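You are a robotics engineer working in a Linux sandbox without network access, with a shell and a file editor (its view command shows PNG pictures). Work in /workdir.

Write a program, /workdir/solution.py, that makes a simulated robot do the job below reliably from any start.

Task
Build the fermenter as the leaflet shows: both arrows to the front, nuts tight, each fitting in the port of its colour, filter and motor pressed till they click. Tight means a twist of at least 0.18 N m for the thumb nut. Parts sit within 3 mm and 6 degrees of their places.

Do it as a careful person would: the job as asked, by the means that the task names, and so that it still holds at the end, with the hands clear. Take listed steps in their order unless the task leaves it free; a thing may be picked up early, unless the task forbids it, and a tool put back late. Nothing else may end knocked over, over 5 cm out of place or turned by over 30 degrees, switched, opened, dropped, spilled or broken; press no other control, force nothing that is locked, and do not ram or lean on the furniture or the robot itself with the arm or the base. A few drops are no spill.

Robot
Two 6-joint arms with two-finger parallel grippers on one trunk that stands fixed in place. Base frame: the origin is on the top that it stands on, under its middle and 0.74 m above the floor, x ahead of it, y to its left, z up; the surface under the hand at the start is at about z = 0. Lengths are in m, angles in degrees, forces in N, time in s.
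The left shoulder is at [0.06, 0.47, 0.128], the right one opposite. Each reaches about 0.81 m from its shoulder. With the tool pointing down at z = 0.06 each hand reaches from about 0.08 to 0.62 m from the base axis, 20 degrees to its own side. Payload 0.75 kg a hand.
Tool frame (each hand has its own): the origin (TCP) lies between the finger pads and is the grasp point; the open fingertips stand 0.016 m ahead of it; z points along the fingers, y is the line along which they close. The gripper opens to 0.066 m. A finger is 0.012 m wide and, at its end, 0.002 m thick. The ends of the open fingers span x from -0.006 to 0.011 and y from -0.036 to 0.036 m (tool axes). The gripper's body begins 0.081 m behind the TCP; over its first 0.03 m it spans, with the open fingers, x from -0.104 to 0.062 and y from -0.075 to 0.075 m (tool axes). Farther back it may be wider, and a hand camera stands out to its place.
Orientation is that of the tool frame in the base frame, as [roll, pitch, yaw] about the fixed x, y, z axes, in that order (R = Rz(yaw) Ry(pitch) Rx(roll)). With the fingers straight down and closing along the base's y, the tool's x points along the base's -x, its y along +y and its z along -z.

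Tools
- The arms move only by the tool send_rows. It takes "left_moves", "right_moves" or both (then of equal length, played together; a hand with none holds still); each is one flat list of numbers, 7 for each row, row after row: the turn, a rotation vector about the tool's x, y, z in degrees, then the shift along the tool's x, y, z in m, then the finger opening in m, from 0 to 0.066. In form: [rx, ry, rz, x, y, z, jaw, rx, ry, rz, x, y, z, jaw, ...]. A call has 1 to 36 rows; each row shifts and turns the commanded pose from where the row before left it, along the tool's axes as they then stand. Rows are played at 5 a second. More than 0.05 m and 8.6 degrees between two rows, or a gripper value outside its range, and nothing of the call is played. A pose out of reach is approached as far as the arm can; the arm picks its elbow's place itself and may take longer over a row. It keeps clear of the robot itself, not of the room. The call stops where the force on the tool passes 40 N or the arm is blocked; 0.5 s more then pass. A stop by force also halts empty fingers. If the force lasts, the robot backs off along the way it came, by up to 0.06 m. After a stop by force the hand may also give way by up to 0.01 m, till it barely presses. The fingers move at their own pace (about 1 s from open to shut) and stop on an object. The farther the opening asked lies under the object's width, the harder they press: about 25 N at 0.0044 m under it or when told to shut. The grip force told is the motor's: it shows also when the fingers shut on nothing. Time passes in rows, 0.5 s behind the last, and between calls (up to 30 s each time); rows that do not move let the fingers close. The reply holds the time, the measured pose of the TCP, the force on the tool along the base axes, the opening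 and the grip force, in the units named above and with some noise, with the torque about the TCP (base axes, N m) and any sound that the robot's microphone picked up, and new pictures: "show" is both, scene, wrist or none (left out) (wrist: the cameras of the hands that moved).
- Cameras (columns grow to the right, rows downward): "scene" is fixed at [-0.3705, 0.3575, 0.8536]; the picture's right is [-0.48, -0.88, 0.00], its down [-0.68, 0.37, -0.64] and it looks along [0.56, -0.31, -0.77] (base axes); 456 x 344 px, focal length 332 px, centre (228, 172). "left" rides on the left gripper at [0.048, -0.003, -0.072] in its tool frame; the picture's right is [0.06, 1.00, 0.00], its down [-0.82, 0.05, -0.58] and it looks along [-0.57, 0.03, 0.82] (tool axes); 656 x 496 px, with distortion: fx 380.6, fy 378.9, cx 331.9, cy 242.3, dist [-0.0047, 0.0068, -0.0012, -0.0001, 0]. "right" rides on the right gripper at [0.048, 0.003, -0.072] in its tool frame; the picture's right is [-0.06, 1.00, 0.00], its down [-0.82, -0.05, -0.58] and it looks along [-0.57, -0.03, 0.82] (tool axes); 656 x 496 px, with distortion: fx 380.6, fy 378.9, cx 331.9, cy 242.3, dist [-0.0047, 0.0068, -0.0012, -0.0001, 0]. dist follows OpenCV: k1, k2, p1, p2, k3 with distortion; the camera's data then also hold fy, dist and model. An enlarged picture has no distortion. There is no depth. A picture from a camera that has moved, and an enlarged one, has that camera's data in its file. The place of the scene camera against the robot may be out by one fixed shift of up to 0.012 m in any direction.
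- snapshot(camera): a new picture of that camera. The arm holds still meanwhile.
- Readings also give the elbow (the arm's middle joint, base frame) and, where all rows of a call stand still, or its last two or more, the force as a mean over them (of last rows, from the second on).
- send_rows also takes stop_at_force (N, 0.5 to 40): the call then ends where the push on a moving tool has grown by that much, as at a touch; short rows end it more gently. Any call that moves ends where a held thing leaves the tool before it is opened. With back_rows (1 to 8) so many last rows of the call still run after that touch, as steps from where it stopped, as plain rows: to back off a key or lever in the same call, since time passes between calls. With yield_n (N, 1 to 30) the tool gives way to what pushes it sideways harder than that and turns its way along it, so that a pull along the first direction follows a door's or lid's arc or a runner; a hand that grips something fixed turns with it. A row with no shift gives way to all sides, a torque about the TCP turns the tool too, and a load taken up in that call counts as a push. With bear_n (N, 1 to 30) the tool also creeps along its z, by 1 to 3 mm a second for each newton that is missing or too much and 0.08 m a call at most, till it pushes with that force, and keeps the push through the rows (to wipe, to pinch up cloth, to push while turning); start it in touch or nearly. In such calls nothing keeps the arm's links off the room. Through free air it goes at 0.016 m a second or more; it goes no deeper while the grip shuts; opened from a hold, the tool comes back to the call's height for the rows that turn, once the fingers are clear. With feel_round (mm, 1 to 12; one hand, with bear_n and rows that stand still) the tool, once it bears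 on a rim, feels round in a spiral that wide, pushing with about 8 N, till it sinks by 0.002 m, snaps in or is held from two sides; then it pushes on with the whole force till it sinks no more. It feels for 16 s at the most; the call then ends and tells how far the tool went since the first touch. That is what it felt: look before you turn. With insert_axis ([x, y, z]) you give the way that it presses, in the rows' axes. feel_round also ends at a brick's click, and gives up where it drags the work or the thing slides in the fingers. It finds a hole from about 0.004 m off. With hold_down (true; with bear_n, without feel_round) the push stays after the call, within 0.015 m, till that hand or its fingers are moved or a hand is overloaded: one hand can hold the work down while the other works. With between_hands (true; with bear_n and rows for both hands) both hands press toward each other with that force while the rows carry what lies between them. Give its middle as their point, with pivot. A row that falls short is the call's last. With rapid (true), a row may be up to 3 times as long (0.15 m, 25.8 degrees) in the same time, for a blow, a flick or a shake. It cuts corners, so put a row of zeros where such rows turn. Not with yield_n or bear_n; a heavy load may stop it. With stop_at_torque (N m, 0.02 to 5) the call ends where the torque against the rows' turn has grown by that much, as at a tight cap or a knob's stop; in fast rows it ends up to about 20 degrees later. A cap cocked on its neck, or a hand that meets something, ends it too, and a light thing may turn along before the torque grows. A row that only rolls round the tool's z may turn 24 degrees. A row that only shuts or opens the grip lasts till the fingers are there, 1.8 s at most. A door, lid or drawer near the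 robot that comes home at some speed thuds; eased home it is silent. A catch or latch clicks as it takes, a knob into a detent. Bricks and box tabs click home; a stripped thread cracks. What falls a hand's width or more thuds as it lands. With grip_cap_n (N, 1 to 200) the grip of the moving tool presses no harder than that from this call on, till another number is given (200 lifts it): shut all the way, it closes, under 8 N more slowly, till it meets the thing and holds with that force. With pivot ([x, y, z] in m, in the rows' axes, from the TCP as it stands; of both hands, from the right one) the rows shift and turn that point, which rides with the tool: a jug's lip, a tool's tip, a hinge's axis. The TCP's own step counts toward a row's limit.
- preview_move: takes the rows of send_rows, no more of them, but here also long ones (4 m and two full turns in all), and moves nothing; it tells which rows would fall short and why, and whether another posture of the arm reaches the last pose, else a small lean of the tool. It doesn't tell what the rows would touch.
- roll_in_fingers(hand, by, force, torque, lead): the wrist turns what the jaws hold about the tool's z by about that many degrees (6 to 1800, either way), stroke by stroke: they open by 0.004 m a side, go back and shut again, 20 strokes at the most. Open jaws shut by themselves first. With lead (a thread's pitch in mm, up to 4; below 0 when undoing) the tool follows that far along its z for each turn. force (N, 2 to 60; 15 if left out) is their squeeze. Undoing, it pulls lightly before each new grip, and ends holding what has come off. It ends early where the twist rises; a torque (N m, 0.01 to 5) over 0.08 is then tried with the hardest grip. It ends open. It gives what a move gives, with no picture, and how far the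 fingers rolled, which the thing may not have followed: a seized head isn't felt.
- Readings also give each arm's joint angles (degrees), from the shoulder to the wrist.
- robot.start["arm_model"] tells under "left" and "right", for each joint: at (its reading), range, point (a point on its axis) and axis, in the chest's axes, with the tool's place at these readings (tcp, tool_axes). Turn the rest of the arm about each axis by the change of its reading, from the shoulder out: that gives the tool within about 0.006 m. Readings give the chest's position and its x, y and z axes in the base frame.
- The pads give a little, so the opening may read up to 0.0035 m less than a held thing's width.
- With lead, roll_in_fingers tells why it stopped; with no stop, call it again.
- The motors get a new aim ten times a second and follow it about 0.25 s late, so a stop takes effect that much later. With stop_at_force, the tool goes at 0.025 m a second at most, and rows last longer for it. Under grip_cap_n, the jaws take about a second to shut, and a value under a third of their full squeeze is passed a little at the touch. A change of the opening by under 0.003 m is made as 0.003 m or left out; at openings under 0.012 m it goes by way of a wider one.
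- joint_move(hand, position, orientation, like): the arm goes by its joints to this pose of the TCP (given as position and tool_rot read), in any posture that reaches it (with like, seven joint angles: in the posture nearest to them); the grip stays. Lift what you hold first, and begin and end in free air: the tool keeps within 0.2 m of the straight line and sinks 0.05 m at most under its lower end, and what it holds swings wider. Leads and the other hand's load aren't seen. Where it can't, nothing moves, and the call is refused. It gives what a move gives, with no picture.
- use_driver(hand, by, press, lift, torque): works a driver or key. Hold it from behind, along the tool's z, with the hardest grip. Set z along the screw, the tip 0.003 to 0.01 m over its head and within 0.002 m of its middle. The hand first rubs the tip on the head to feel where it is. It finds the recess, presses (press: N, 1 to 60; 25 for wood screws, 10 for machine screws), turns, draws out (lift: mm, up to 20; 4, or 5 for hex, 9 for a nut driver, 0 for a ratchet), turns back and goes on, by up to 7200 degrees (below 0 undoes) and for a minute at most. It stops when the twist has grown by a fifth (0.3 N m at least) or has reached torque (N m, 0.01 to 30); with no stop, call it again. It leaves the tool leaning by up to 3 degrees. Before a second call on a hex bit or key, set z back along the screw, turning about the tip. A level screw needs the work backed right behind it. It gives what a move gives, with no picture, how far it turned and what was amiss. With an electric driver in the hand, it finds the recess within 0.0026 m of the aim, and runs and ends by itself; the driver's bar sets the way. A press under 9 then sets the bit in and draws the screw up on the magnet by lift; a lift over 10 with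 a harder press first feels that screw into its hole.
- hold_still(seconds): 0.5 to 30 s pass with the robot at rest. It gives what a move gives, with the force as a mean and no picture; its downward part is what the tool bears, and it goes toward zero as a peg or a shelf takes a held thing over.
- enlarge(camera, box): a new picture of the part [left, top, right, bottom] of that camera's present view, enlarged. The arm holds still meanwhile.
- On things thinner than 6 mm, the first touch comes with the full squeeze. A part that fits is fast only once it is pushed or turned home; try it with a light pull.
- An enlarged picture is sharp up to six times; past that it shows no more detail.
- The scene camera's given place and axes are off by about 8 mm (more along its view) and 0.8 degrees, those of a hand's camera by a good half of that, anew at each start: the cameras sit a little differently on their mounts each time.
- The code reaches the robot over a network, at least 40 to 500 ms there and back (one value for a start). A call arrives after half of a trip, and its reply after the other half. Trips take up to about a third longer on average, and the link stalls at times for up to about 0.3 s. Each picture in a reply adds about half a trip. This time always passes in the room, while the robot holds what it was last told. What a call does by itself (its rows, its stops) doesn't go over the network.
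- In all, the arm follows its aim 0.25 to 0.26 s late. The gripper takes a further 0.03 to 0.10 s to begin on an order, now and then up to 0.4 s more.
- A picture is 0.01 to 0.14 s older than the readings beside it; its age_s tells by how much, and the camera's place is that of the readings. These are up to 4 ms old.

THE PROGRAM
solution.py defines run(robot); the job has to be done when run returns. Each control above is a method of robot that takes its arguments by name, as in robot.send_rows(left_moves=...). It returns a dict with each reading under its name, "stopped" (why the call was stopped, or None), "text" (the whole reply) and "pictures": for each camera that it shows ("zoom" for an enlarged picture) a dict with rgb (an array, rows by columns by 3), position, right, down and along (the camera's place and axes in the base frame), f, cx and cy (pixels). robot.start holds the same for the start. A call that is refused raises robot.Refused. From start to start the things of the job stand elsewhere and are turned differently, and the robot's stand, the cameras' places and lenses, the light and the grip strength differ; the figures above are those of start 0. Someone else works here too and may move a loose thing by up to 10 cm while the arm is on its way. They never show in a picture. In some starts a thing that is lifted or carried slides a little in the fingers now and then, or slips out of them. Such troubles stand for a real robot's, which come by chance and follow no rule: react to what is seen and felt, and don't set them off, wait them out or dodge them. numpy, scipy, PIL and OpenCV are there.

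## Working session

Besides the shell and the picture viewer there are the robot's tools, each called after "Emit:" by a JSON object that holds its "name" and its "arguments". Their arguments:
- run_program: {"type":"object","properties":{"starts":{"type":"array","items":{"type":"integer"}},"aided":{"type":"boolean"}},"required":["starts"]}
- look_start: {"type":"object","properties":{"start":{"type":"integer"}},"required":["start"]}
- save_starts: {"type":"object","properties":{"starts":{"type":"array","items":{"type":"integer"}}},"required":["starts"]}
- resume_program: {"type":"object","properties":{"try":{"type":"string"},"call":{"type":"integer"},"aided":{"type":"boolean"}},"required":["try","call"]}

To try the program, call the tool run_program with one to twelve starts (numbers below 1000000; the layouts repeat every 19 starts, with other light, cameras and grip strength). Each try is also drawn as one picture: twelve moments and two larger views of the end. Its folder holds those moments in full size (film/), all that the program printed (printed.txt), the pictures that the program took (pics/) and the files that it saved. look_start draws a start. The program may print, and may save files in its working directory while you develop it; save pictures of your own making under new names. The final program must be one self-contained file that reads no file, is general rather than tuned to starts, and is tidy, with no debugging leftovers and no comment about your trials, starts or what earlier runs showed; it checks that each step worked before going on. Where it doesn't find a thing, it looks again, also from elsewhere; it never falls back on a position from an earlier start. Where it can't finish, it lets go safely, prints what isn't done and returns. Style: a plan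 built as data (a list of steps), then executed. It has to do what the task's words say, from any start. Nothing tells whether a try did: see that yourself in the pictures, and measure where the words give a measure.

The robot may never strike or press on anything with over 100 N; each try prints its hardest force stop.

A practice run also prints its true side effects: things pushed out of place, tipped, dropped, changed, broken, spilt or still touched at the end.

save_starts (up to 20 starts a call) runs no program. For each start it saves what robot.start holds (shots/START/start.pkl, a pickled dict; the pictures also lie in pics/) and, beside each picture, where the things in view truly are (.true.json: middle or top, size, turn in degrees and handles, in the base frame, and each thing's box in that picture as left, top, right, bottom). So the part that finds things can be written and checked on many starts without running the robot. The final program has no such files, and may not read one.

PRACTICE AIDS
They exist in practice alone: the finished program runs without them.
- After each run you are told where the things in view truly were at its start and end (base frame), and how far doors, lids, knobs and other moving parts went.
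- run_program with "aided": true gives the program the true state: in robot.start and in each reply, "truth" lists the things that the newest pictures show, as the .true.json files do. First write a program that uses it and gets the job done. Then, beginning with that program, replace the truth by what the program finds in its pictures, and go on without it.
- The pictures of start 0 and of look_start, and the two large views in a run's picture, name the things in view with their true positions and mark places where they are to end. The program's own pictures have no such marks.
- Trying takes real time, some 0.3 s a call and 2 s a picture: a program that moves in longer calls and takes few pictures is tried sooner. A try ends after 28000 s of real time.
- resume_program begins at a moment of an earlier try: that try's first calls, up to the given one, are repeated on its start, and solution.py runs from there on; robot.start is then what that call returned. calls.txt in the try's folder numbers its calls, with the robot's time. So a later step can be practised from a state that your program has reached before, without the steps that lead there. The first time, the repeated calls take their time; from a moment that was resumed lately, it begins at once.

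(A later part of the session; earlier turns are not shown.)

View /workdir/runs/057_start226/film.png

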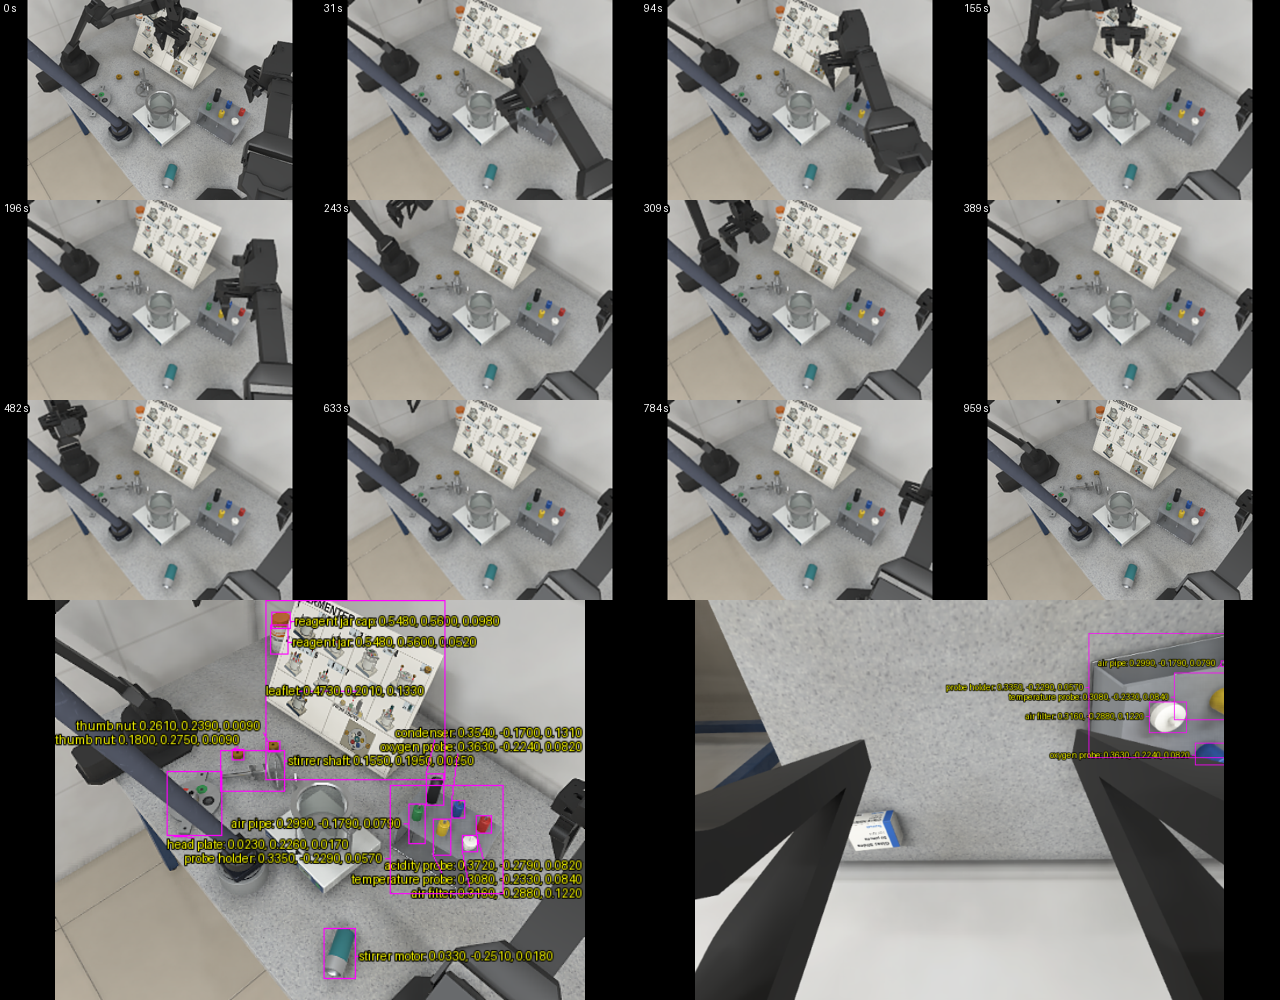

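```bash
cd /workdir && ls && cmp solution.py solution_057.py && echo same && wc -l src/*.py && cat src/10_head.py src/20_fit.py
```

```text
dev
out
pics
runs
shots
solution.py
solution_044.py
solution_048.py
solution_050.py
solution_057.py
src
src_old1
src_old10
src_old2
src_old3
src_old4
src_old5
src_old6
src_old7
src_old8
src_old9
start0
same
  101 src/10_head.py
  249 src/20_fit.py
  162 src/30_parts.py
  148 src/40_kin.py
  161 src/45_room.py
  156 src/50_arm.py
  255 src/60_bench.py
   66 src/63_seed.py
  122 src/65_find.py
  417 src/70_job.py
   59 src/80_plan.py
 1896 total
"""Builds the fermenter of the leaflet with two soft arms.

The arms' readings are only roughly true, so every grasp and every insertion
is steered by the hand cameras: edge models of the parts are fitted to the
pictures, which tells both where the hand is and how a part sits in it.
Lengths are in metres; angles are in degrees unless a name says otherwise.
"""
from contextlib import suppress
from functools import cache
from typing import NamedTuple

import cv2
import numpy as np
from numpy.linalg import inv, norm
from scipy.ndimage import map_coordinates, minimum_filter1d
from scipy.sparse.csgraph import shortest_path
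from scipy.spatial.transform import Rotation

# ------------------------------------------------------------------ geometry

X, Y, Z = np.eye(3)


def unit(v):
    return v / np.maximum(norm(v, axis=-1, keepdims=True), 1e-12)


def rot(radians):
    return cv2.Rodrigues(np.array(radians, float))[0]


def rotvec(R):
    return Rotation.from_matrix(R[:3, :3]).as_rotvec()


def rx(angle):
    return rot(X * np.radians(angle))


def ry(angle):
    return rot(Y * np.radians(angle))


def rz(angle):
    return rot(Z * np.radians(angle))


def pose(R=np.eye(3), p=(0, 0, 0)):
    T = np.eye(4)
    T[:3, :3], T[:3, 3] = R[:3, :3], p
    return T


def shift(x=0.0, y=0.0, z=0.0):
    return pose(p=(x, y, z))


def apply(T, points):
    return np.asarray(points, float) @ T[:3, :3].T + T[:3, 3]


def twist(T):
    """A pose as six numbers: its rotation vector (radians) and its shift."""
    return np.r_[rotvec(T), T[:3, 3]]


def untwist(v):
    return pose(rot(v[:3]), v[3:])


def heading(v):
    return np.degrees(np.arctan2(v[1], v[0]))


def angle_between(a, b):
    return np.degrees(np.arctan2(norm(np.cross(a, b)), np.dot(a, b)))


def swing(a, b):
    """The least rotation that turns direction a into direction b."""
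    return rot(unit(np.cross(a, b)) * np.radians(angle_between(a, b)))


def adjoint(T):
    """Carries a small twist from the frame T into the frame that T is given in."""
    A = np.zeros((6, 6))
    A[:3, :3] = A[3:, 3:] = T[:3, :3]
    A[3:, :3] = np.cross(T[:3, 3], T[:3, :3].T).T
    return A


def spread(turn, move):
    """Covariance of a twist from its spreads in degrees and metres."""
    return np.diag(np.r_[np.radians(turn) * np.ones(3), move * np.ones(3)] ** 2)


def carry(T, covariance):
    """A twist's covariance, carried from the frame T into the frame that T is given in."""
    return adjoint(T) @ covariance @ adjoint(T).T


# --------------------------------------------------------------- edge models

# The step in Lab colour that is met on going into a face of each kind.
KEYS = {
    "any": (0, 0, 0), "dark": (-1, 0, 0), "bright": (1, 0, 0),
    "red": (0, 0.85, 0.53), "green": (0, -0.87, 0.5), "blue": (0, 0.25, -0.97),
    "yellow": (0, 0, 1), "brass": (0, 0.22, 0.97), "teal": (0, -0.93, -0.36),
}


class Solid:
    """Upright drums (x, y, low, high, radius), blocks (two corners) and flat rings (z, inner, outer)."""

    def __init__(self, drums=(), blocks=(), rings=()):
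        self.drums, self.blocks, self.rings = list(drums), list(blocks), list(rings)

    def hides(self, points, eye, margin):
        """Which points lie behind or in the solid, grown by margin."""
        ray = eye - points
        ray[np.abs(ray) < 1e-9] = 1e-9
        hidden = np.zeros(len(points), bool)
        for *at, low, high, radius in self.drums:
            ends = (np.array([[low - margin], [high + margin]]) - points[:, 2]) / ray[:, 2]
            first, last = np.maximum(ends.min(0), 0), np.minimum(ends.max(0), 1)
            off = points[:, :2] - at
            nearest = np.clip(-np.sum(off * ray[:, :2], 1) / np.sum(ray[:, :2] ** 2, 1), first, last)
            hidden |= (first < last) & (norm(off + nearest[:, None] * ray[:, :2], axis=1) < radius + margin)
        for low, high in self.blocks:
            ends = (np.array([np.subtract(low, margin), np.add(high, margin)])[:, None] - points) / ray
            hidden |= np.maximum(ends.min(0).max(1), 0) < np.minimum(ends.max(0).min(1), 1)
        for z, inner, outer in self.rings:
            t = (z - points[:, 2]) / ray[:, 2]
            r = norm(points[:, :2] + t[:, None] * ray[:, :2], axis=1)
            hidden |= (t > 1e-3) & (t < 1) & (r > inner - margin) & (r < outer + margin)
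        return hidden

    def distance(self, points):
        gaps = [np.stack([np.hypot(points[..., 0] - x, points[..., 1] - y) - radius,
                          np.abs(points[..., 2] - (low + high) / 2) - (high - low) / 2], -1)
                for x, y, low, high, radius in self.drums]
        gaps += [np.maximum(low - points, points - high) for low, high in self.blocks]
        return np.min([norm(np.maximum(gap, 0), axis=-1) + np.minimum(gap.max(-1), 0) for gap in gaps], axis=0)

    def balls(self):
        """Balls (x, y, z, radius) that fill the drums."""
        balls = []
        for x, y, low, high, radius in self.drums:
            size = min(radius, (high - low) / 2)
            for z in np.linspace(low + size, high - size, 1 + int(np.ceil((high - low - 2 * size) / 0.012))):
                for a in np.linspace(0, 2 * np.pi, 1 + int(np.ceil(12 * (1 - size / radius))), endpoint=False):
                    balls.append((x + (radius - size) * np.cos(a), y + (radius - size) * np.sin(a), z, size))
        return np.array(balls)


class Shape:
    """The edges of a part, and the solid that hides some of them, in the part's frame."""

    def __init__(self):
        self.edges = np.zeros((0, 15))  # point, tangent, way into the keyed face, key, side from which it shows
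        self.walls, self.solid = [], Solid()

    def add(self, points, tangents, inward, key, side=(0, 0, 0)):
        self.edges = np.vstack([self.edges, np.hstack(np.broadcast_arrays(points, tangents, inward, KEYS[key], side))])

    def circle(self, at, z, radius, key="any", n=32, half=0, arc=(0, 360), inward=None):
        """A level circle; half is 1 for only its near side, -1 for only its far side."""
        a = np.radians(arc[0] + (arc[1] - arc[0]) * (np.arange(n) + 0.5) / n)
        out = np.c_[np.cos(a), np.sin(a), 0 * a]
        self.add(np.r_[at, z] + radius * out, np.cross(Z, out), -out if inward is None else inward, key, half * out)

    def line(self, a, b, key="any", n=10, up=Z):
        """A straight edge; seen from above, its keyed face lies on its left."""
        a, b = np.array(a, float), np.array(b, float)
        along = unit(b - a)
        self.add(a + np.outer((np.arange(n) + 0.5) / n, b - a), along, np.cross(up, along), key)

    def cylinder(self, at, low, high, radius, key="any", n=10):
        """An upright solid cylinder, with n samples on either outline of its wall."""
        self.walls.append((np.array(at, float), low, high, radius, key, n))
        self.solid.drums.append((*at, low, high, radius))

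    def outline(self, eye):
        """The edge samples that a camera at eye can see."""
        rows = [self.edges]
        for at, low, high, radius, key, n in self.walls:
            to_eye = eye[:2] - at
            opening = np.arccos(min(1.0, radius / max(norm(to_eye), 1e-9)))
            for side in (-1, 1):
                a = np.arctan2(to_eye[1], to_eye[0]) + side * opening
                out = np.array([np.cos(a), np.sin(a), 0])
                row = np.tile(np.r_[np.r_[at, 0] + radius * out, Z, -out, KEYS[key], 0, 0, 0], (n, 1))
                row[:, 2] = low + (high - low) * (np.arange(n) + 0.5) / max(n, 1)
                rows.append(row)
        edges = np.vstack(rows)
        facing = np.sum((eye - edges[:, :3]) * edges[:, 12:], axis=1) >= 0
        return edges[facing & ~self.solid.hides(edges[:, :3], eye, -0.0003)]


class View:
    """One picture, free of distortion, ready for edge searches."""

    def __init__(self, picture):
        f = picture["f"]
        self.K = np.array([[f, 0, picture["cx"] - 0.5], [0, picture.get("fy", f), picture["cy"] - 0.5], [0, 0, 1]])
        self.rgb = np.ascontiguousarray(picture["rgb"], np.uint8)
        if picture.get("dist") is not None:
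            self.rgb = cv2.undistort(self.rgb, self.K, np.array(picture["dist"], float))
        self.size = np.array(self.rgb.shape[1::-1])
        self.lab = cv2.cvtColor(cv2.GaussianBlur(self.rgb.astype(np.float32) / 255, (0, 0), 0.8), cv2.COLOR_RGB2Lab)
        self.fine = [cv2.Sobel(self.lab, -1, 1 - k, k, scale=1 / 8) for k in (0, 1)]
        self.coarse = [cv2.GaussianBlur(slope, (0, 0), 1.5) for slope in self.fine]
        axes = np.array([picture["right"], picture["down"], picture["along"]], float).T
        self.told = pose(Rotation.from_matrix(axes).as_matrix(), picture["position"])
        self.place = self.told
        self.blind = np.zeros(self.rgb.shape[:2], bool)
        self.screens = []  # solids that may stand in front, each with the camera's pose in its frame

    def project(self, points):
        points = np.asarray(points, float)
        return points[..., :2] / np.maximum(points[..., 2:], 1e-3) * np.diag(self.K)[:2] + self.K[:2, 2]

    def ray(self, pixel):
        pixel = np.asarray(pixel, float)
        flat = (pixel - self.K[:2, 2]) / np.diag(self.K)[:2]
        return unit(np.concatenate([flat, np.ones(flat.shape[:-1] + (1,))], axis=-1))

    def pixel(self, points):
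        """Where points of the base frame show."""
        return self.project(apply(inv(self.place), points))

    def ground(self, pixel, z):
        """The point of the base frame at height z that a pixel shows."""
        ray = self.ray(pixel) @ self.place[:3, :3].T
        return self.place[:3, 3] + ray * (z - self.place[2, 3]) / np.minimum(ray[..., 2:], -1e-3)

    def shows(self, pixels):
        inside = np.all((pixels > 3) & (pixels < self.size - 4), axis=-1)
        at = np.clip(np.rint(pixels), 0, self.size - 1).astype(int)
        return inside & ~self.blind[at[..., 1], at[..., 0]]

    def unhidden(self, points):
        """Which points of the camera's frame show in the picture, with nothing in front."""
        seen = (points[:, 2] > 0.02) & self.shows(self.project(points))
        for screen, into in self.screens:
            seen &= ~screen.hides(apply(into, points), into[:3, 3], 0.0015)
        return seen

    def sees(self, point):
        return self.unhidden(apply(inv(self.place), [point]))[0]

    def samples(self, shape, T):
        """Visible edge samples of a shape at pose T: point, pixel, inward normal, key."""
        edges = shape.outline(inv(T)[:3, 3])
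        edges = edges[self.unhidden(apply(T, edges[:, :3]))]
        points = apply(T, edges[:, :3])
        pixels = self.project(points)
        along = self.project(points + 1e-4 * edges[:, 3:6] @ T[:3, :3].T) - pixels
        inward = self.project(points + 1e-4 * edges[:, 6:9] @ T[:3, :3].T) - pixels
        normals = unit(along[:, ::-1] * (1, -1))
        normals[np.sum(normals * inward, 1) < 0] *= -1
        return edges[:, :3], pixels, normals, edges[:, 9:12]

    def steps(self, slopes, pixels, normals, keys, stretch):
        """How sharply the colour steps as keyed along a stretch of edge, for several pixels of each sample."""
        along, across = (normals[:, ::-1] * (1, -1))[:, None], 0
        for offset in stretch:
            at = (pixels + offset * along).astype(np.float32)
            for slope, share in zip(slopes, normals.T.astype(np.float32) / len(stretch)):
                across += cv2.remap(slope, at, None, cv2.INTER_LINEAR) * share[:, None, None]
        keyed = np.einsum("nmc,nc->nm", across, keys.astype(np.float32))
        return np.where(keys.any(1)[:, None], np.maximum(keyed, 0), np.abs(across[..., 0])) * self.shows(pixels)


class Fit:
    """A shape's pose in a camera's frame, with how well the picture bears it out."""

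    def __init__(self, T, weight=np.zeros((6, 6)), hits=0, count=0):
        self.T, self.weight, self.hits, self.count = T, weight, hits, count
        self.share = hits / max(count, 1)

    def merit(self):
        return self.hits * self.share ** 2

    def good(self, share=0.5, hits=25):
        return self.share >= share and self.hits >= hits

    def refuted(self):
        """Whether enough of the shape is in view to tell that it isn't there."""
        return self.count >= 20 and self.share < 0.3 or self.count >= 60 and self.share < 0.4


def sensitivity(view, T, points, normals):
    """Pixels that each sample moves along its normal for a twist of the shape."""
    seen = apply(T, points)
    pull = normals * np.diag(view.K)[:2] / seen[:, 2:]
    pull = np.c_[pull, -np.sum(pull * seen[:, :2], 1) / seen[:, 2]] @ T[:3, :3]
    return np.c_[np.cross(points, pull), pull]


def nearest_edges(view, pixels, normals, keys, width):
    """For each sample, the offset of the likeliest edge along its normal, and its strength."""
    offsets = np.arange(-2.5 * width - 1, 2.5 * width + 1.01, 0.5)
    line = pixels[:, None] + offsets[:, None] * normals[:, None]
    step = view.steps(view.fine, line, normals, keys, (-3, -1.5, 0, 1.5, 3))
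    before, here, after = step[:, :-2], step[:, 1:-1], step[:, 2:]
    strength = here ** 2 / (here ** 2 + 2.0 ** 2) * ((here > before) & (here >= after) & (here > 0.6))
    best = np.arange(len(pixels)), np.argmax(strength * np.exp(-0.5 * (offsets[1:-1] / width) ** 2), axis=1)
    bend = np.minimum(before[best] - 2 * here[best] + after[best], -1e-6)
    return offsets[1:-1][best[1]] + np.clip(0.25 * (before[best] - after[best]) / bend, -0.25, 0.25), strength[best]


def refine(view, shape, guess, doubt, T, widths=(6, 4, 3, 2, 2, 1.4, 1, 1, 0.8)):
    """Pulls a shape from T onto the picture's edges; doubt is the guess's covariance in the camera's frame."""
    prior = inv(carry(inv(guess), doubt))
    for width in widths:
        points, pixels, normals, keys = view.samples(shape, T)
        if len(points) < 8:
            return Fit(guess)
        offset, strength = nearest_edges(view, pixels, normals, keys, width)
        J, away, step = sensitivity(view, T, points, normals), twist(inv(guess) @ T), np.zeros(6)
        for _ in range(4):
            trust = np.sqrt(strength) / (1 + ((offset - J @ step) / width) ** 2) ** 2 / (1.5 * width) ** 2
            weight = (J.T * trust) @ J
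            step = np.linalg.solve(weight + prior, (J.T * trust) @ offset - prior @ away)
        T = T @ untwist(step)
    hits = np.sum((np.abs(offset - J @ step) < 0.9) & (strength > 0.2))
    return Fit(T, weight, int(hits), len(points))


def match(view, shape, guesses, doubt, reach, tries=4):
    """Slides a shape over the picture, up to reach pixels from each guess, and refines its best places."""
    line = 2.5 * np.arange(-round(reach / 2.5), round(reach / 2.5) + 1)
    moves, places = np.stack(np.meshgrid(line, line), -1).reshape(-1, 2), []
    for guess in guesses:
        _, pixels, normals, keys = view.samples(shape, guess)
        if len(pixels) < 8:
            continue
        some, middle = slice(None, None, 1 + len(pixels) // 200), pixels.mean(0)
        step = view.steps(view.coarse, pixels[some, None] + moves, normals[some], keys[some], (-2, 2))
        score = (np.mean(step / (step + 1.2), 0) - 0.2) * len(pixels) ** 0.3
        for _ in range(tries):
            move = moves[np.argmax(score)]
            places.append((score.max(), guess, middle, move))
            score[norm(moves - move, axis=1) < 7] = -9
    fits = [refine(view, shape, guess, doubt, pose(guess, swing(view.ray(at), view.ray(at + move)) @ guess[:3, 3]))
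            for score, guess, at, move in sorted(places, key=lambda place: -place[0])[:tries] if score > -9]
    return max(fits, key=Fit.merit, default=Fit(guesses[0]))
```

```bash
cd /workdir && cat src/30_parts.py src/40_kin.py src/45_room.py
```

```text
# ----------------------------------------------------------------- the parts
# Each part has its axis along z. The stand's and the plate's arrows point along
# -y. A fitting has its origin where its collar rests on the plate or holder.

AXIS = (0.0, 0.0)
STAND_BASE, VESSEL_FLOOR, RIM, STUD_TOP, STUD_OUT = 0.030, 0.036, 0.138, 0.159, 0.078
PLATE_TOP, BOSS_TOP, PORT_OUT = 0.008, 0.034, 0.034
SHAFT_TOP, NUT_TOP, MOTOR_TOP, CAP_TOP, FILTER_TOP, HOLDER_TOP = 0.146, 0.0172, 0.077, 0.030, 0.0227, 0.104
PORTS = {colour: rz(angle)[:2, 0] * PORT_OUT
         for colour, angle in dict(yellow=18, dark=90, green=162, red=234, blue=306).items()}
SLOTS = {name: np.array([0.055 * i, 0.028 * j]) for name, (i, j) in dict(
    red=(1, 1), blue=(0, 1), green=(-1, -1), yellow=(0, -1), filter=(1, -1), condenser=(-1, 1)).items()}
NUTS = ("first nut", "second nut")
COLOURS = dict(green="green", yellow="yellow", blue="blue", red="red", condenser="dark", filter="bright",
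               motor="teal", **dict.fromkeys(NUTS, "brass"))
RODS = dict(yellow=(0.080, 0.003), blue=(0.085, 0.006), red=(0.085, 0.006), green=(0.090, 0.003),
            condenser=(0.020, 0.006))  # length and radius


def add_arrow(shape, tip, z):
    corners = [(0, -tip, z), (0.009, 0.012 - tip, z), (-0.009, 0.012 - tip, z)]
    for k in range(3):
        shape.line(corners[k - 1], corners[k], "dark", 6)


def add_flange(shape, top, lug_end, lug_side):
    """The round flange with two lugs that the stand and the plate share."""
    for side in (0, 180):
        shape.circle(AXIS, top, 0.06, n=44, arc=(side + 13, side + 167))
        lug = np.array([[0.061, -lug_side, top], [lug_end, -lug_side, top],
                        [lug_end, lug_side, top], [0.061, lug_side, top]]) @ rz(side).T
        for a, b in zip(lug, lug[1:]):
            shape.line(a, b, n=8)
        shape.solid.blocks.append((lug.min(0) - 0.008 * Z, lug.max(0)))


def stand_shape():
    shape = Shape()
    corners = np.array([[-0.095, -0.08, 0], [0.095, -0.08, 0], [0.095, 0.08, 0], [-0.095, 0.08, 0]])
    for a, b in zip(corners, np.roll(corners, -1, 0)):
        points, along = a + np.outer(np.linspace(0.06, 0.94, 24), b - a), unit(b - a)
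        inward = np.cross(Z, along)
        shape.add(points + 0.0008 * inward + STAND_BASE * Z, along, inward, "bright", inward)
    add_arrow(shape, 0.074, STAND_BASE)
    add_flange(shape, RIM, 0.086, 0.008)
    shape.cylinder(AXIS, STAND_BASE, RIM - 0.016, 0.052, n=0)
    shape.circle(AXIS, RIM, 0.051, n=48, half=-1)
    shape.circle(AXIS, RIM - 0.003, 0.048, n=64)
    shape.solid.rings += [(RIM, 0.051, 0.06), (RIM - 0.003, 0.048, 0.06), (RIM - 0.008, 0.048, 0.06)]
    for x in (-STUD_OUT, STUD_OUT):
        shape.cylinder((x, 0), STAND_BASE, RIM - 0.008, 0.006, n=14)
        shape.circle((x, 0), STAND_BASE, 0.006, n=10, half=1)
        shape.cylinder((x, 0), RIM, STUD_TOP - 0.002, 0.003, n=5)
    return shape


def plate_shape():
    shape = Shape()
    for colour, bore in dict(yellow=0.0034, dark=0.0073, green=0.0032, red=0.0061, blue=0.0061).items():
        shape.circle(PORTS[colour], PLATE_TOP, 0.0133, colour, 40)
        shape.circle(PORTS[colour], PLATE_TOP, bore, n=14)
    add_flange(shape, PLATE_TOP, 0.090, 0.012)
    add_arrow(shape, 0.057, PLATE_TOP)
    shape.cylinder(AXIS, 0, PLATE_TOP, 0.06, n=0)
    shape.cylinder(AXIS, PLATE_TOP, BOSS_TOP - 0.001, 0.013, n=6)
    shape.circle(AXIS, PLATE_TOP, 0.013, n=20, half=1)
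    for x in (-STUD_OUT, STUD_OUT):
        shape.circle((x, 0), PLATE_TOP, 0.0036, n=10)
    return shape


def shaft_shape():
    shape = Shape()
    shape.circle(AXIS, 0.004, 0.047, n=72)
    shape.circle(AXIS, 0.004, 0.040, n=60)
    shape.cylinder(AXIS, 0.075, SHAFT_TOP - 0.005, 0.005, n=18)
    shape.circle(AXIS, SHAFT_TOP, 0.0025, n=10, half=-1)
    shape.cylinder(AXIS, 0.02, 0.065, 0.019, n=0)
    return shape


def nut_shape():
    shape, neck = Shape(), 0.0052
    shape.cylinder(AXIS, neck, NUT_TOP, 0.0137, "brass", 6)
    shape.cylinder(AXIS, 0, neck, 0.0077, "brass", 4)
    for z in (neck, NUT_TOP):
        shape.circle(AXIS, z, 0.0133, "brass", 64, half=-1)
        shape.circle(AXIS, z, 0.0133, n=48, half=1)
        shape.solid.rings.append((z, 0, 0.03))  # the shiny wall counts only where it is seen from the side
    for z in (0, neck):
        shape.circle(AXIS, z, 0.0077, n=24, half=1)
    for z in (0, NUT_TOP):
        shape.circle(AXIS, z, 0.0033, n=20)
    return shape


def motor_shape():
    shape = Shape()
    shape.cylinder(AXIS, 0.024, MOTOR_TOP - 0.004, 0.018, "teal", 28)
    shape.cylinder(AXIS, 0, 0.024, 0.018, n=10)
    shape.circle(AXIS, 0.024, 0.018, "teal", 64, half=1, inward=Z)
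    shape.circle(AXIS, 0, 0.018, n=48)
    shape.circle(AXIS, MOTOR_TOP, 0.016, n=32)
    return shape


def leaflet_shape():
    shape, sheet = Shape(), pose(rx(61), (0, -0.1, 0.007))
    outline = [(-0.21, 0.28), (-0.21, 0), (0.21, 0), (0.21, 0.28)]
    picture = [(0.06, 0.012), (0.14, 0.012), (0.14, 0.081), (0.06, 0.081), (0.06, 0.012)]
    for corners, key in ((outline, "bright"), (picture, "dark"), ([(0, 0.01), (0, 0.27)], "any"),
                         ([(-0.2, 0.098), (0.2, 0.098)], "any")):
        corners = apply(sheet, np.c_[corners, np.zeros(len(corners))])
        for a, b in zip(corners, corners[1:]):
            shape.line(a, b, key, int(norm(b - a) / 0.006), sheet[:3, 2])
    return shape


def add_head(shape, name, at=AXIS, z=0.0):
    """What shows of a fitting above the plate or the holder."""
    if name == "condenser":
        shape.cylinder(at, z, z + 0.058, 0.0114, "dark", 20)
        shape.circle(at, z, 0.0114, "dark", 36, half=1)
        shape.circle(at, z + 0.058, 0.0114, "dark", 20, half=-1)
        shape.cylinder(at, z, z + 0.074, 0.005, n=0)
    elif name == "filter":
        shape.cylinder(at, z, z + 0.014, 0.007, n=5)
        shape.circle(at, z, 0.007, n=20, half=1)
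        shape.cylinder(at, z + 0.014, z + FILTER_TOP, 0.0125, n=4)
        shape.circle(at, z + 0.014, 0.0125, n=32, half=1)
        shape.circle(at, z + FILTER_TOP, 0.0125, "bright", 44)
        shape.cylinder(at, z, z + 0.035, 0.003, n=0)
    else:
        shape.cylinder(at, z, z + CAP_TOP - 0.001, 0.0099, name, 12)
        shape.circle(at, z + 0.0003, 0.0099, name, 32, half=1)
        shape.circle(at, z + CAP_TOP - 0.001, 0.0099, name, 32, half=-1)
        shape.cylinder(at, z, z + 0.040, 0.0035, n=0)
    return shape


def fitting_shape(name):
    shape = add_head(Shape(), name)
    if name in RODS:
        length, radius = RODS[name]
        shape.cylinder(AXIS, 0.004 - length, 0, radius, n=int(length / 0.003))
        shape.circle(AXIS, -length, radius - 0.002, n=12, half=1)
    return shape


def holder_shape(stock):
    shape = Shape()
    corners = np.array([[-1, -1, 0], [1, -1, 0], [1, 1, 0], [-1, 1, 0]]) * (0.085, 0.055, 0) + HOLDER_TOP * Z
    for k in range(4):
        shape.line(corners[k - 1], corners[k], n=20)
    for name, at in SLOTS.items():
        if name in stock:
            add_head(shape, name, at, HOLDER_TOP)
        elif name in RODS:
            shape.circle(at, HOLDER_TOP, RODS[name][1] + 0.0006, "dark", 20)
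    return shape


# ---------------------------------------------------------------- kinematics
# Joints: waist, shoulder, elbow, forearm roll, wrist pitch, wrist roll.

UPPER_ARM, FOREARM, HAND, UPPER_ARM_SET = 0.30594, 0.3, 0.1997, 78.69
JOINT_LOW = np.array([-170, -100, 35, -120, 15, -170])
JOINT_HIGH = np.array([170, 66, 158, 120, 122, 170])


def euler(order, *angles):
    return Rotation.from_euler(order, np.stack(angles, -1), degrees=True).as_matrix()


def links(shoulder, q):
    """Elbow, wrist, the forearm's axes and the tool pose, for one posture or many."""
    q = np.asarray(q, float).T
    forearm = euler("ZY", q[0], q[1] + q[2] - 90)
    elbow = shoulder + UPPER_ARM * euler("ZY", q[0], q[1] - UPPER_ARM_SET)[..., 0]
    wrist = elbow + FOREARM * forearm[..., 0]
    T = np.zeros(q.shape[1:] + (4, 4))
    T[..., :3, :3] = forearm @ euler("XYX", *q[3:]) @ ry(90)
    T[..., :3, 3], T[..., 3, 3] = wrist + HAND * T[..., :3, 2], 1
    return elbow, wrist, forearm, T


def forward(shoulder, q):
    return links(shoulder, q)[3]


def backward(shoulder, T):
    """The joints for one tool pose or many; out of reach, the elbow comes out straight."""
    wrist = T[..., :3, 3] - HAND * T[..., :3, 2] - shoulder
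    span = np.clip(norm(wrist, axis=-1), 0.02, UPPER_ARM + FOREARM - 1e-6)
    waist = np.degrees(np.arctan2(wrist[..., 1], wrist[..., 0]))
    rise = np.degrees(np.arctan2(wrist[..., 2], norm(wrist[..., :2], axis=-1)))
    upper = rise + np.degrees(np.arccos((UPPER_ARM ** 2 + span ** 2 - FOREARM ** 2) / (2 * UPPER_ARM * span)))
    lower = rise - np.degrees(np.arccos((FOREARM ** 2 + span ** 2 - UPPER_ARM ** 2) / (2 * FOREARM * span)))
    hand = np.swapaxes(euler("ZY", waist, -lower), -1, -2) @ T[..., :3, :3] @ ry(-90)
    arm = np.stack([waist, UPPER_ARM_SET - upper, 90 - UPPER_ARM_SET + upper - lower], -1)
    return np.concatenate([arm, Rotation.from_matrix(hand).as_euler("XYX", degrees=True)], -1)


def joint_twists(shoulder, q):
    """The twist in the base frame for a radian of each joint, as columns."""
    elbow, wrist, forearm, T = links(shoulder, q)
    axes = np.array([Z, forearm[:, 1], forearm[:, 1], forearm[:, 0], (forearm @ rx(q[3]))[:, 1], T[:3, 2]])
    return np.c_[axes, np.cross([shoulder, shoulder, elbow, wrist, wrist, wrist], axes)].T


class ArmModel:
    """Turns an arm's readings into true poses, by errors that Calibration estimates."""

    # Spreads of the errors: six joint offsets, a twist of the base, a twist of the camera.
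    SPREAD = np.r_[np.radians([0.7, 0.3, 0.4, 2.2, 2.5, 2.2, 0.3, 0.3, 0.01]), 0.007, 0.004, 0.002,
                   np.radians([0.35, 0.35, 0.35]), 0.004, 0.004, 0.004]

    def __init__(self, shoulder, mount):
        self.shoulder, self.nominal_mount, self.errors = shoulder, mount, np.zeros(18)

    def base(self):
        return shift(*self.shoulder) @ untwist(self.errors[6:12]) @ shift(*-self.shoulder)

    def mount(self):
        return self.nominal_mount @ untwist(self.errors[12:])

    def tool(self, q):
        return self.base() @ forward(self.shoulder, q + np.degrees(self.errors[:6]))

    def joints(self, T):
        return backward(self.shoulder, inv(self.base()) @ T) - np.degrees(self.errors[:6])

    def camera(self, q):
        """The camera's pose, and its twist in the base frame for a unit of each error."""
        place = self.tool(q) @ self.mount()
        joints = joint_twists(self.shoulder, q + np.degrees(self.errors[:6]))
        return place, np.hstack([joints, adjoint(shift(*self.shoulder)), adjoint(place)])


def tempered(weight, floor):
    """A fit's weight, made no surer than the covariance floor allows."""
    return weight @ inv(3 * np.eye(6) + floor @ weight)


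class Calibration:
    """Estimates both arms' errors from all sightings of level things of known height."""

    def __init__(self, models):
        self.models, self.marks, self.sightings, self.finger_fits = models, [], [], []
        self.covariance = np.diag(np.tile(ArmModel.SPREAD, len(models)) ** 2)

    def columns(self, model):
        return slice(18 * self.models.index(model), 18 * self.models.index(model) + 18)

    def doubt(self, model, q):
        """Covariance of a camera's pose, in the base frame."""
        J = model.camera(q)[1]
        return J @ self.covariance[self.columns(model), self.columns(model)] @ J.T

    def add_fingers(self, model, fit):
        self.finger_fits.append((model, fit.T, tempered(fit.weight, spread(0.5, 0.0003))))
        self.solve()

    def add_sighting(self, model, q, mark, fit):
        """Takes in a fit of a thing; gives the thing's mark, a new one if it has none or has been moved."""
        weight = tempered(fit.weight, spread(0.1, 0.0002))
        if mark is not None:
            miss, J, _ = self.equation(model, q, mark, fit.T, weight)
            if miss @ weight @ inv(np.eye(6) + J @ self.covariance @ J.T @ weight) @ miss > 60:
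                mark = None
        if mark is None:
            mark, T = len(self.marks), model.camera(q)[0] @ fit.T
            self.marks.append(pose(rz(heading(T[:, 0])), (*T[:2, 3], 0)))
        self.sightings.append((model, q, mark, fit.T, weight))
        self.solve()
        return mark

    def equation(self, model, q, mark, T, weight):
        """How far a sighting misses its mark, and how that changes with each unknown."""
        first, (place, moves) = 18 * len(self.models), model.camera(q)
        J = np.zeros((6, first + 3 * len(self.marks)))
        J[:, self.columns(model)] = -adjoint(inv(self.marks[mark])) @ moves
        J[2:5, first + 3 * mark:first + 3 * mark + 3] = np.eye(3)
        return twist(inv(place @ T) @ self.marks[mark]), J, weight

    def equations(self, size):
        for sighting in self.sightings:
            yield self.equation(*sighting)
        for model, T, weight in self.finger_fits:
            J = np.zeros((6, size))
            J[:, self.columns(model)][:, 12:] = -adjoint(model.mount())
            yield twist(inv(model.mount() @ T)), J, weight

    def solve(self):
        first = 18 * len(self.models)
        prior = np.r_[np.tile(ArmModel.SPREAD, len(self.models)), np.ones(3 * len(self.marks))] ** -2
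        for tolerance in (1e3, 100, 15, 15):
            normal = np.diag(prior)
            pull = -prior * np.concatenate([m.errors for m in self.models] + [np.zeros(3 * len(self.marks))])
            for miss, J, weight in self.equations(len(prior)):
                weight = weight / (1 + miss @ weight @ miss / tolerance)
                normal += J.T @ weight @ J
                pull -= J.T @ weight @ miss
            step = np.linalg.solve(normal, pull)
            for model in self.models:
                model.errors = model.errors + step[self.columns(model)]
            self.marks = [T @ untwist(np.r_[0, 0, s, 0]) for T, s in zip(self.marks, step[first:].reshape(-1, 3))]
        self.covariance = inv(normal)


# ------------------------------------------------------- the hand and the room

OPEN = 0.066
PAD = np.array([0, 0, 0.008])  # the middle of the pads' touch, in the tool frame
TILTS, SPINS = np.arange(-150, 151, 10), np.arange(0, 360, 10)
ROUGH_HAND = np.array([(0, 0, -0.02, 0.055), (0, 0, -0.095, 0.08), (-0.085, 0, -0.12, 0.04), (0, 0, -0.16, 0.045)])
# Points of the hand, each with the distance that it must keep from its shoulder's axis.
OFF_SHOULDER = [(0, 0, 0, 0.128), (0, 0, -0.093, 0.138), (-0.095, 0, -0.119, 0.122),
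                *((x, y, -0.093, distance) for x, distance in ((0, 0.122), (-0.03, 0.115)) for y in (-0.075, 0.075))]
FINGER_EDGE = np.array([[0.0135, 0.0188, -0.015], [0.0086, 0.0019, 0.016], [0.0086, 0, 0.016],
                        [-0.001, 0, 0.016], [-0.024, 0.0065, -0.035]])


def finger_edge(width, side):
    """A finger's outline as the hand's own camera sees it, in the tool frame."""
    return (FINGER_EDGE + width / 2 * Y) * (1, side, 1)


def finger_shape(width):
    shape = Shape()
    for side in (-1, 1):
        edge = finger_edge(width, side)
        for a, b, inward, n in zip(edge, edge[1:], (-side * Y, -X, side * Y, side * Y), (24, 2, 12, 24)):
            shape.add(a + np.outer((np.arange(n) + 0.5) / n, b - a), unit(b - a), inward, "dark")
    return shape


def finger_mask(view, mount, width):
    """The pixels that the fingers and their carriages cover."""
    mask = np.zeros(view.blind.shape, np.uint8)
    for side in (-1, 1):
        edge = view.project(apply(inv(mount), finger_edge(width, side)))
        carriage = edge[0] + (edge[1] - edge[0]) * 0.05
        root = edge[3] + (edge[4] - edge[3]) * 3
        border = side * 10 * view.size[0]
        outline = [(border, carriage[1]), carriage, *edge[1:], root, (border, root[1])]
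        cv2.fillPoly(mask, [np.rint(outline).astype(np.int32)], 1)
    return cv2.dilate(mask, np.ones((9, 9))) > 0


def hand_solid(width):
    """The hand as it blocks the other camera's view, in the tool frame."""
    blocks = [((-0.045, -0.075, -0.2), (0.065, 0.075, -0.075))]
    for low, high, back, front, thick in ((-0.006, 0.0115, 0.005, 0.016, 0.006), (-0.015, 0.017, -0.015, 0.005, 0.019),
                                          (-0.029, 0.026, -0.08, -0.015, 0.028)):
        for y in (width / 2, -width / 2 - thick):
            blocks.append(((low, y, back), (high, y + thick, front)))
    return Solid(blocks=blocks)


def hand_balls(width):
    """Balls (x, y, z, radius) that fill the hand, in the tool frame."""
    balls = [(0.052, 0, -0.08, 0.015), (-0.095, 0, -0.119, 0.03), (-0.06, 0, -0.13, 0.024),
             (-0.005, 0, -0.135, 0.04), (0, 0, -0.175, 0.04)]
    balls += [(x, y, -0.093, 0.018) for x in (-0.027, 0.010) for y in np.linspace(-0.06, 0.06, 7)]
    for back in (-0.0148, -0.011, -0.006, 0, 0.008, 0.018, 0.03, 0.043, 0.056, 0.069):
        half = np.interp(back, [-0.016, 0.042, 0.075], [0.001, 0.0123, 0.014])
        low = np.interp(back, [-0.016, 0.035, 0.056], [-0.001, -0.024, -0.029])
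        high = np.interp(back, [-0.016, 0.048], [0.0086, 0.0255])
        balls += [(x, side * (width / 2 + half), -back, half)
                  for x in np.linspace(low + half, high - half, 3) for side in (-1, 1)]
    return np.array(balls)


def arm_balls(shoulder, postures, carried):
    """Centres and radii of the balls of an arm in many postures, with those its tool carries."""
    elbow, wrist, _, T = links(shoulder, postures)
    along = np.linspace(0.2, 1, 5)[:, None]
    centres = np.concatenate([shoulder + along * (elbow - shoulder)[:, None],
                              elbow[:, None] + along * (wrist - elbow)[:, None],
                              carried[:, :3] @ np.swapaxes(T[:, :3, :3], 1, 2) + T[:, None, :3, 3]], axis=1)
    return centres, np.r_[np.full(10, 0.045), carried[:, 3]]


def resting_poses(bulk):
    """The poses in which a turned solid can rest on a level top, with its axis leaning toward x."""
    rims = np.array([(z, radius) for *_, low, high, radius in bulk.drums for z in (low, high)])
    masses = [(high - low) * radius ** 2 for *_, low, high, radius in bulk.drums]
    middle, leans = np.average(rims[:, 0], weights=np.repeat(masses, 2)), np.linspace(0, 180, 721)
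    heights = ((rims - (middle, 0)) @ (-np.cos(np.radians(leans)), np.sin(np.radians(leans)))).max(0)
    stable = heights == minimum_filter1d(heights, 81)
    stable[[0, -1]] = rims[np.argsort(rims[:, 0])[[0, -1]], 1] >= 0.007
    return [pose(ry(lean), height * Z) @ shift(z=-middle) for lean, height in zip(leans[stable], heights[stable])]


class Thing:
    """A part or an obstacle, and where it was last seen."""

    def __init__(self, name, shape, bulk, hold=0.0, radius=0.0, T=None):
        self.name, self.shape, self.bulk, self.T = name, shape, bulk, T
        self.hold, self.radius = hold, radius  # where along its axis it is gripped, and its radius there
        heights = [z for drum in bulk.drums for z in drum[2:4]] + [end[2] for block in bulk.blocks for end in block]
        self.tip, self.top = min(heights), max(heights)
        self.attitudes = resting_poses(bulk) if name in COLOURS else [pose()]
        self.mark, self.lost, self.clicked = None, T is None, False
        self.not_at = []  # places where a close look did not find it

    def levelled(self, T):
        """A pose with its axis set to the nearest slope at which the thing can rest."""
        slope = min([1] + [rest[2, 2] for rest in self.attitudes], key=lambda slope: abs(slope - T[2, 2]))
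        true = unit(T[:3, 2] * (1, 1, 0)) * np.sqrt(1 - slope ** 2) + slope * Z
        return pose(swing(T[:3, 2], true) @ T[:3, :3], T[:3, 3])

    def short(self):
        """The way from a grip back to where the fingers are clear of the part."""
        return shift(z=self.hold - self.top - 0.016)

    def grips(self):
        """Tool poses in the part's frame, for each tilt against its axis and each spin about it."""
        holds = np.where(np.abs(TILTS) > 110, self.hold / 2, self.hold)
        return np.array([[pose(rz(spin) @ ry(180 - tilt), hold * Z) @ shift(*-PAD) for spin in SPINS]
                         for tilt, hold in zip(TILTS, holds)])


def turned(*drums):
    """A solid of drums (low, high, radius) on one axis."""
    return Solid([(*AXIS, *drum) for drum in drums])


def fitting(name):
    drums = dict(condenser=[(0, 0.060, 0.0114), (0.060, 0.074, 0.005)],
                 filter=[(0, 0.014, 0.007), (0.014, FILTER_TOP, 0.0125), (FILTER_TOP, 0.035, 0.003)]
                 ).get(name, [(0, CAP_TOP, 0.01), (CAP_TOP, 0.040, 0.003)])
    hold, radius = dict(condenser=(0.044, 0.0114), filter=(0.0155, 0.0125)).get(name, (0.016, 0.01))
    if name in RODS:
        drums.append((-RODS[name][0], 0, RODS[name][1]))
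    return Thing(name, fitting_shape(name), turned(*drums), hold, radius)


def fixtures(shoulders):
    """The robot's trunk and feet, and the bounds of the bench, along which other people's things stand."""
    pole = [(0.016 - 0.3 * z, 0, z, z + 0.05, 0.03) for z in np.arange(0.1, 0.6, 0.05)]
    trunk = Solid([(*AXIS, 0, 0.1, 0.052), *pole])
    foot = turned((0, 0.025, 0.105), (0, 0.09, 0.075), (0, 0.16, 0.055))
    bounds = Solid(blocks=[((0.6, -1, 0), (1, 1, 1)), ((0.51, -1, 0), (1, 1, 0.11)), ((-1, -1, 0), (-0.08, 1, 0.03)),
                           ((-1, 0.66, 0), (1, 1, 1)), ((-1, -1, 0), (1, -0.66, 1))])
    return [Thing("trunk", None, trunk, T=pose()), Thing("bounds", None, bounds, T=pose()),
            *(Thing("foot", None, foot, T=shift(*shoulder[:2])) for shoulder in shoulders)]


def inventory():
    stand, plate = turned((0, RIM, 0.06)), turned((0, PLATE_TOP, 0.06), (PLATE_TOP, BOSS_TOP, 0.013))
    stand.blocks.append(((-0.095, -0.083, 0), (0.095, 0.08, 0.03)))
    for x in (-STUD_OUT, STUD_OUT):
        stand.drums += [(x, 0, 0, RIM, 0.011), (x, 0, RIM, STUD_TOP, 0.003)]
        plate.drums.append((x, 0, 0, PLATE_TOP, 0.015))
    shaft = turned((0, 0.006, 0.047), (0, 0.07, 0.022), (0.07, SHAFT_TOP, 0.005))
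    nut = turned((0, 0.006, 0.007), (0.006, NUT_TOP, 0.0135))
    board = [((-0.21, -0.105 + 0.14 * k / 8, 0), (0.21, 0.1, 0.27 * (k + 1) / 8)) for k in range(8)]
    things = [
        Thing("stand", stand_shape(), stand),
        Thing("holder", holder_shape(SLOTS), Solid(blocks=[((-0.085, -0.055, 0), (0.085, 0.055, HOLDER_TOP))])),
        Thing("leaflet", leaflet_shape(), Solid(blocks=board)),
        Thing("shaft", shaft_shape(), shaft, 0.12, 0.005),
        Thing("plate", plate_shape(), plate, 0.021, 0.013),
        Thing("motor", motor_shape(), turned((0, MOTOR_TOP, 0.018), (MOTOR_TOP, 0.083, 0.006)), 0.058, 0.018),
        *(Thing(name, nut_shape(), nut, 0.013, 0.0135) for name in NUTS),
        *map(fitting, SLOTS)]
    return {thing.name: thing for thing in things}
```

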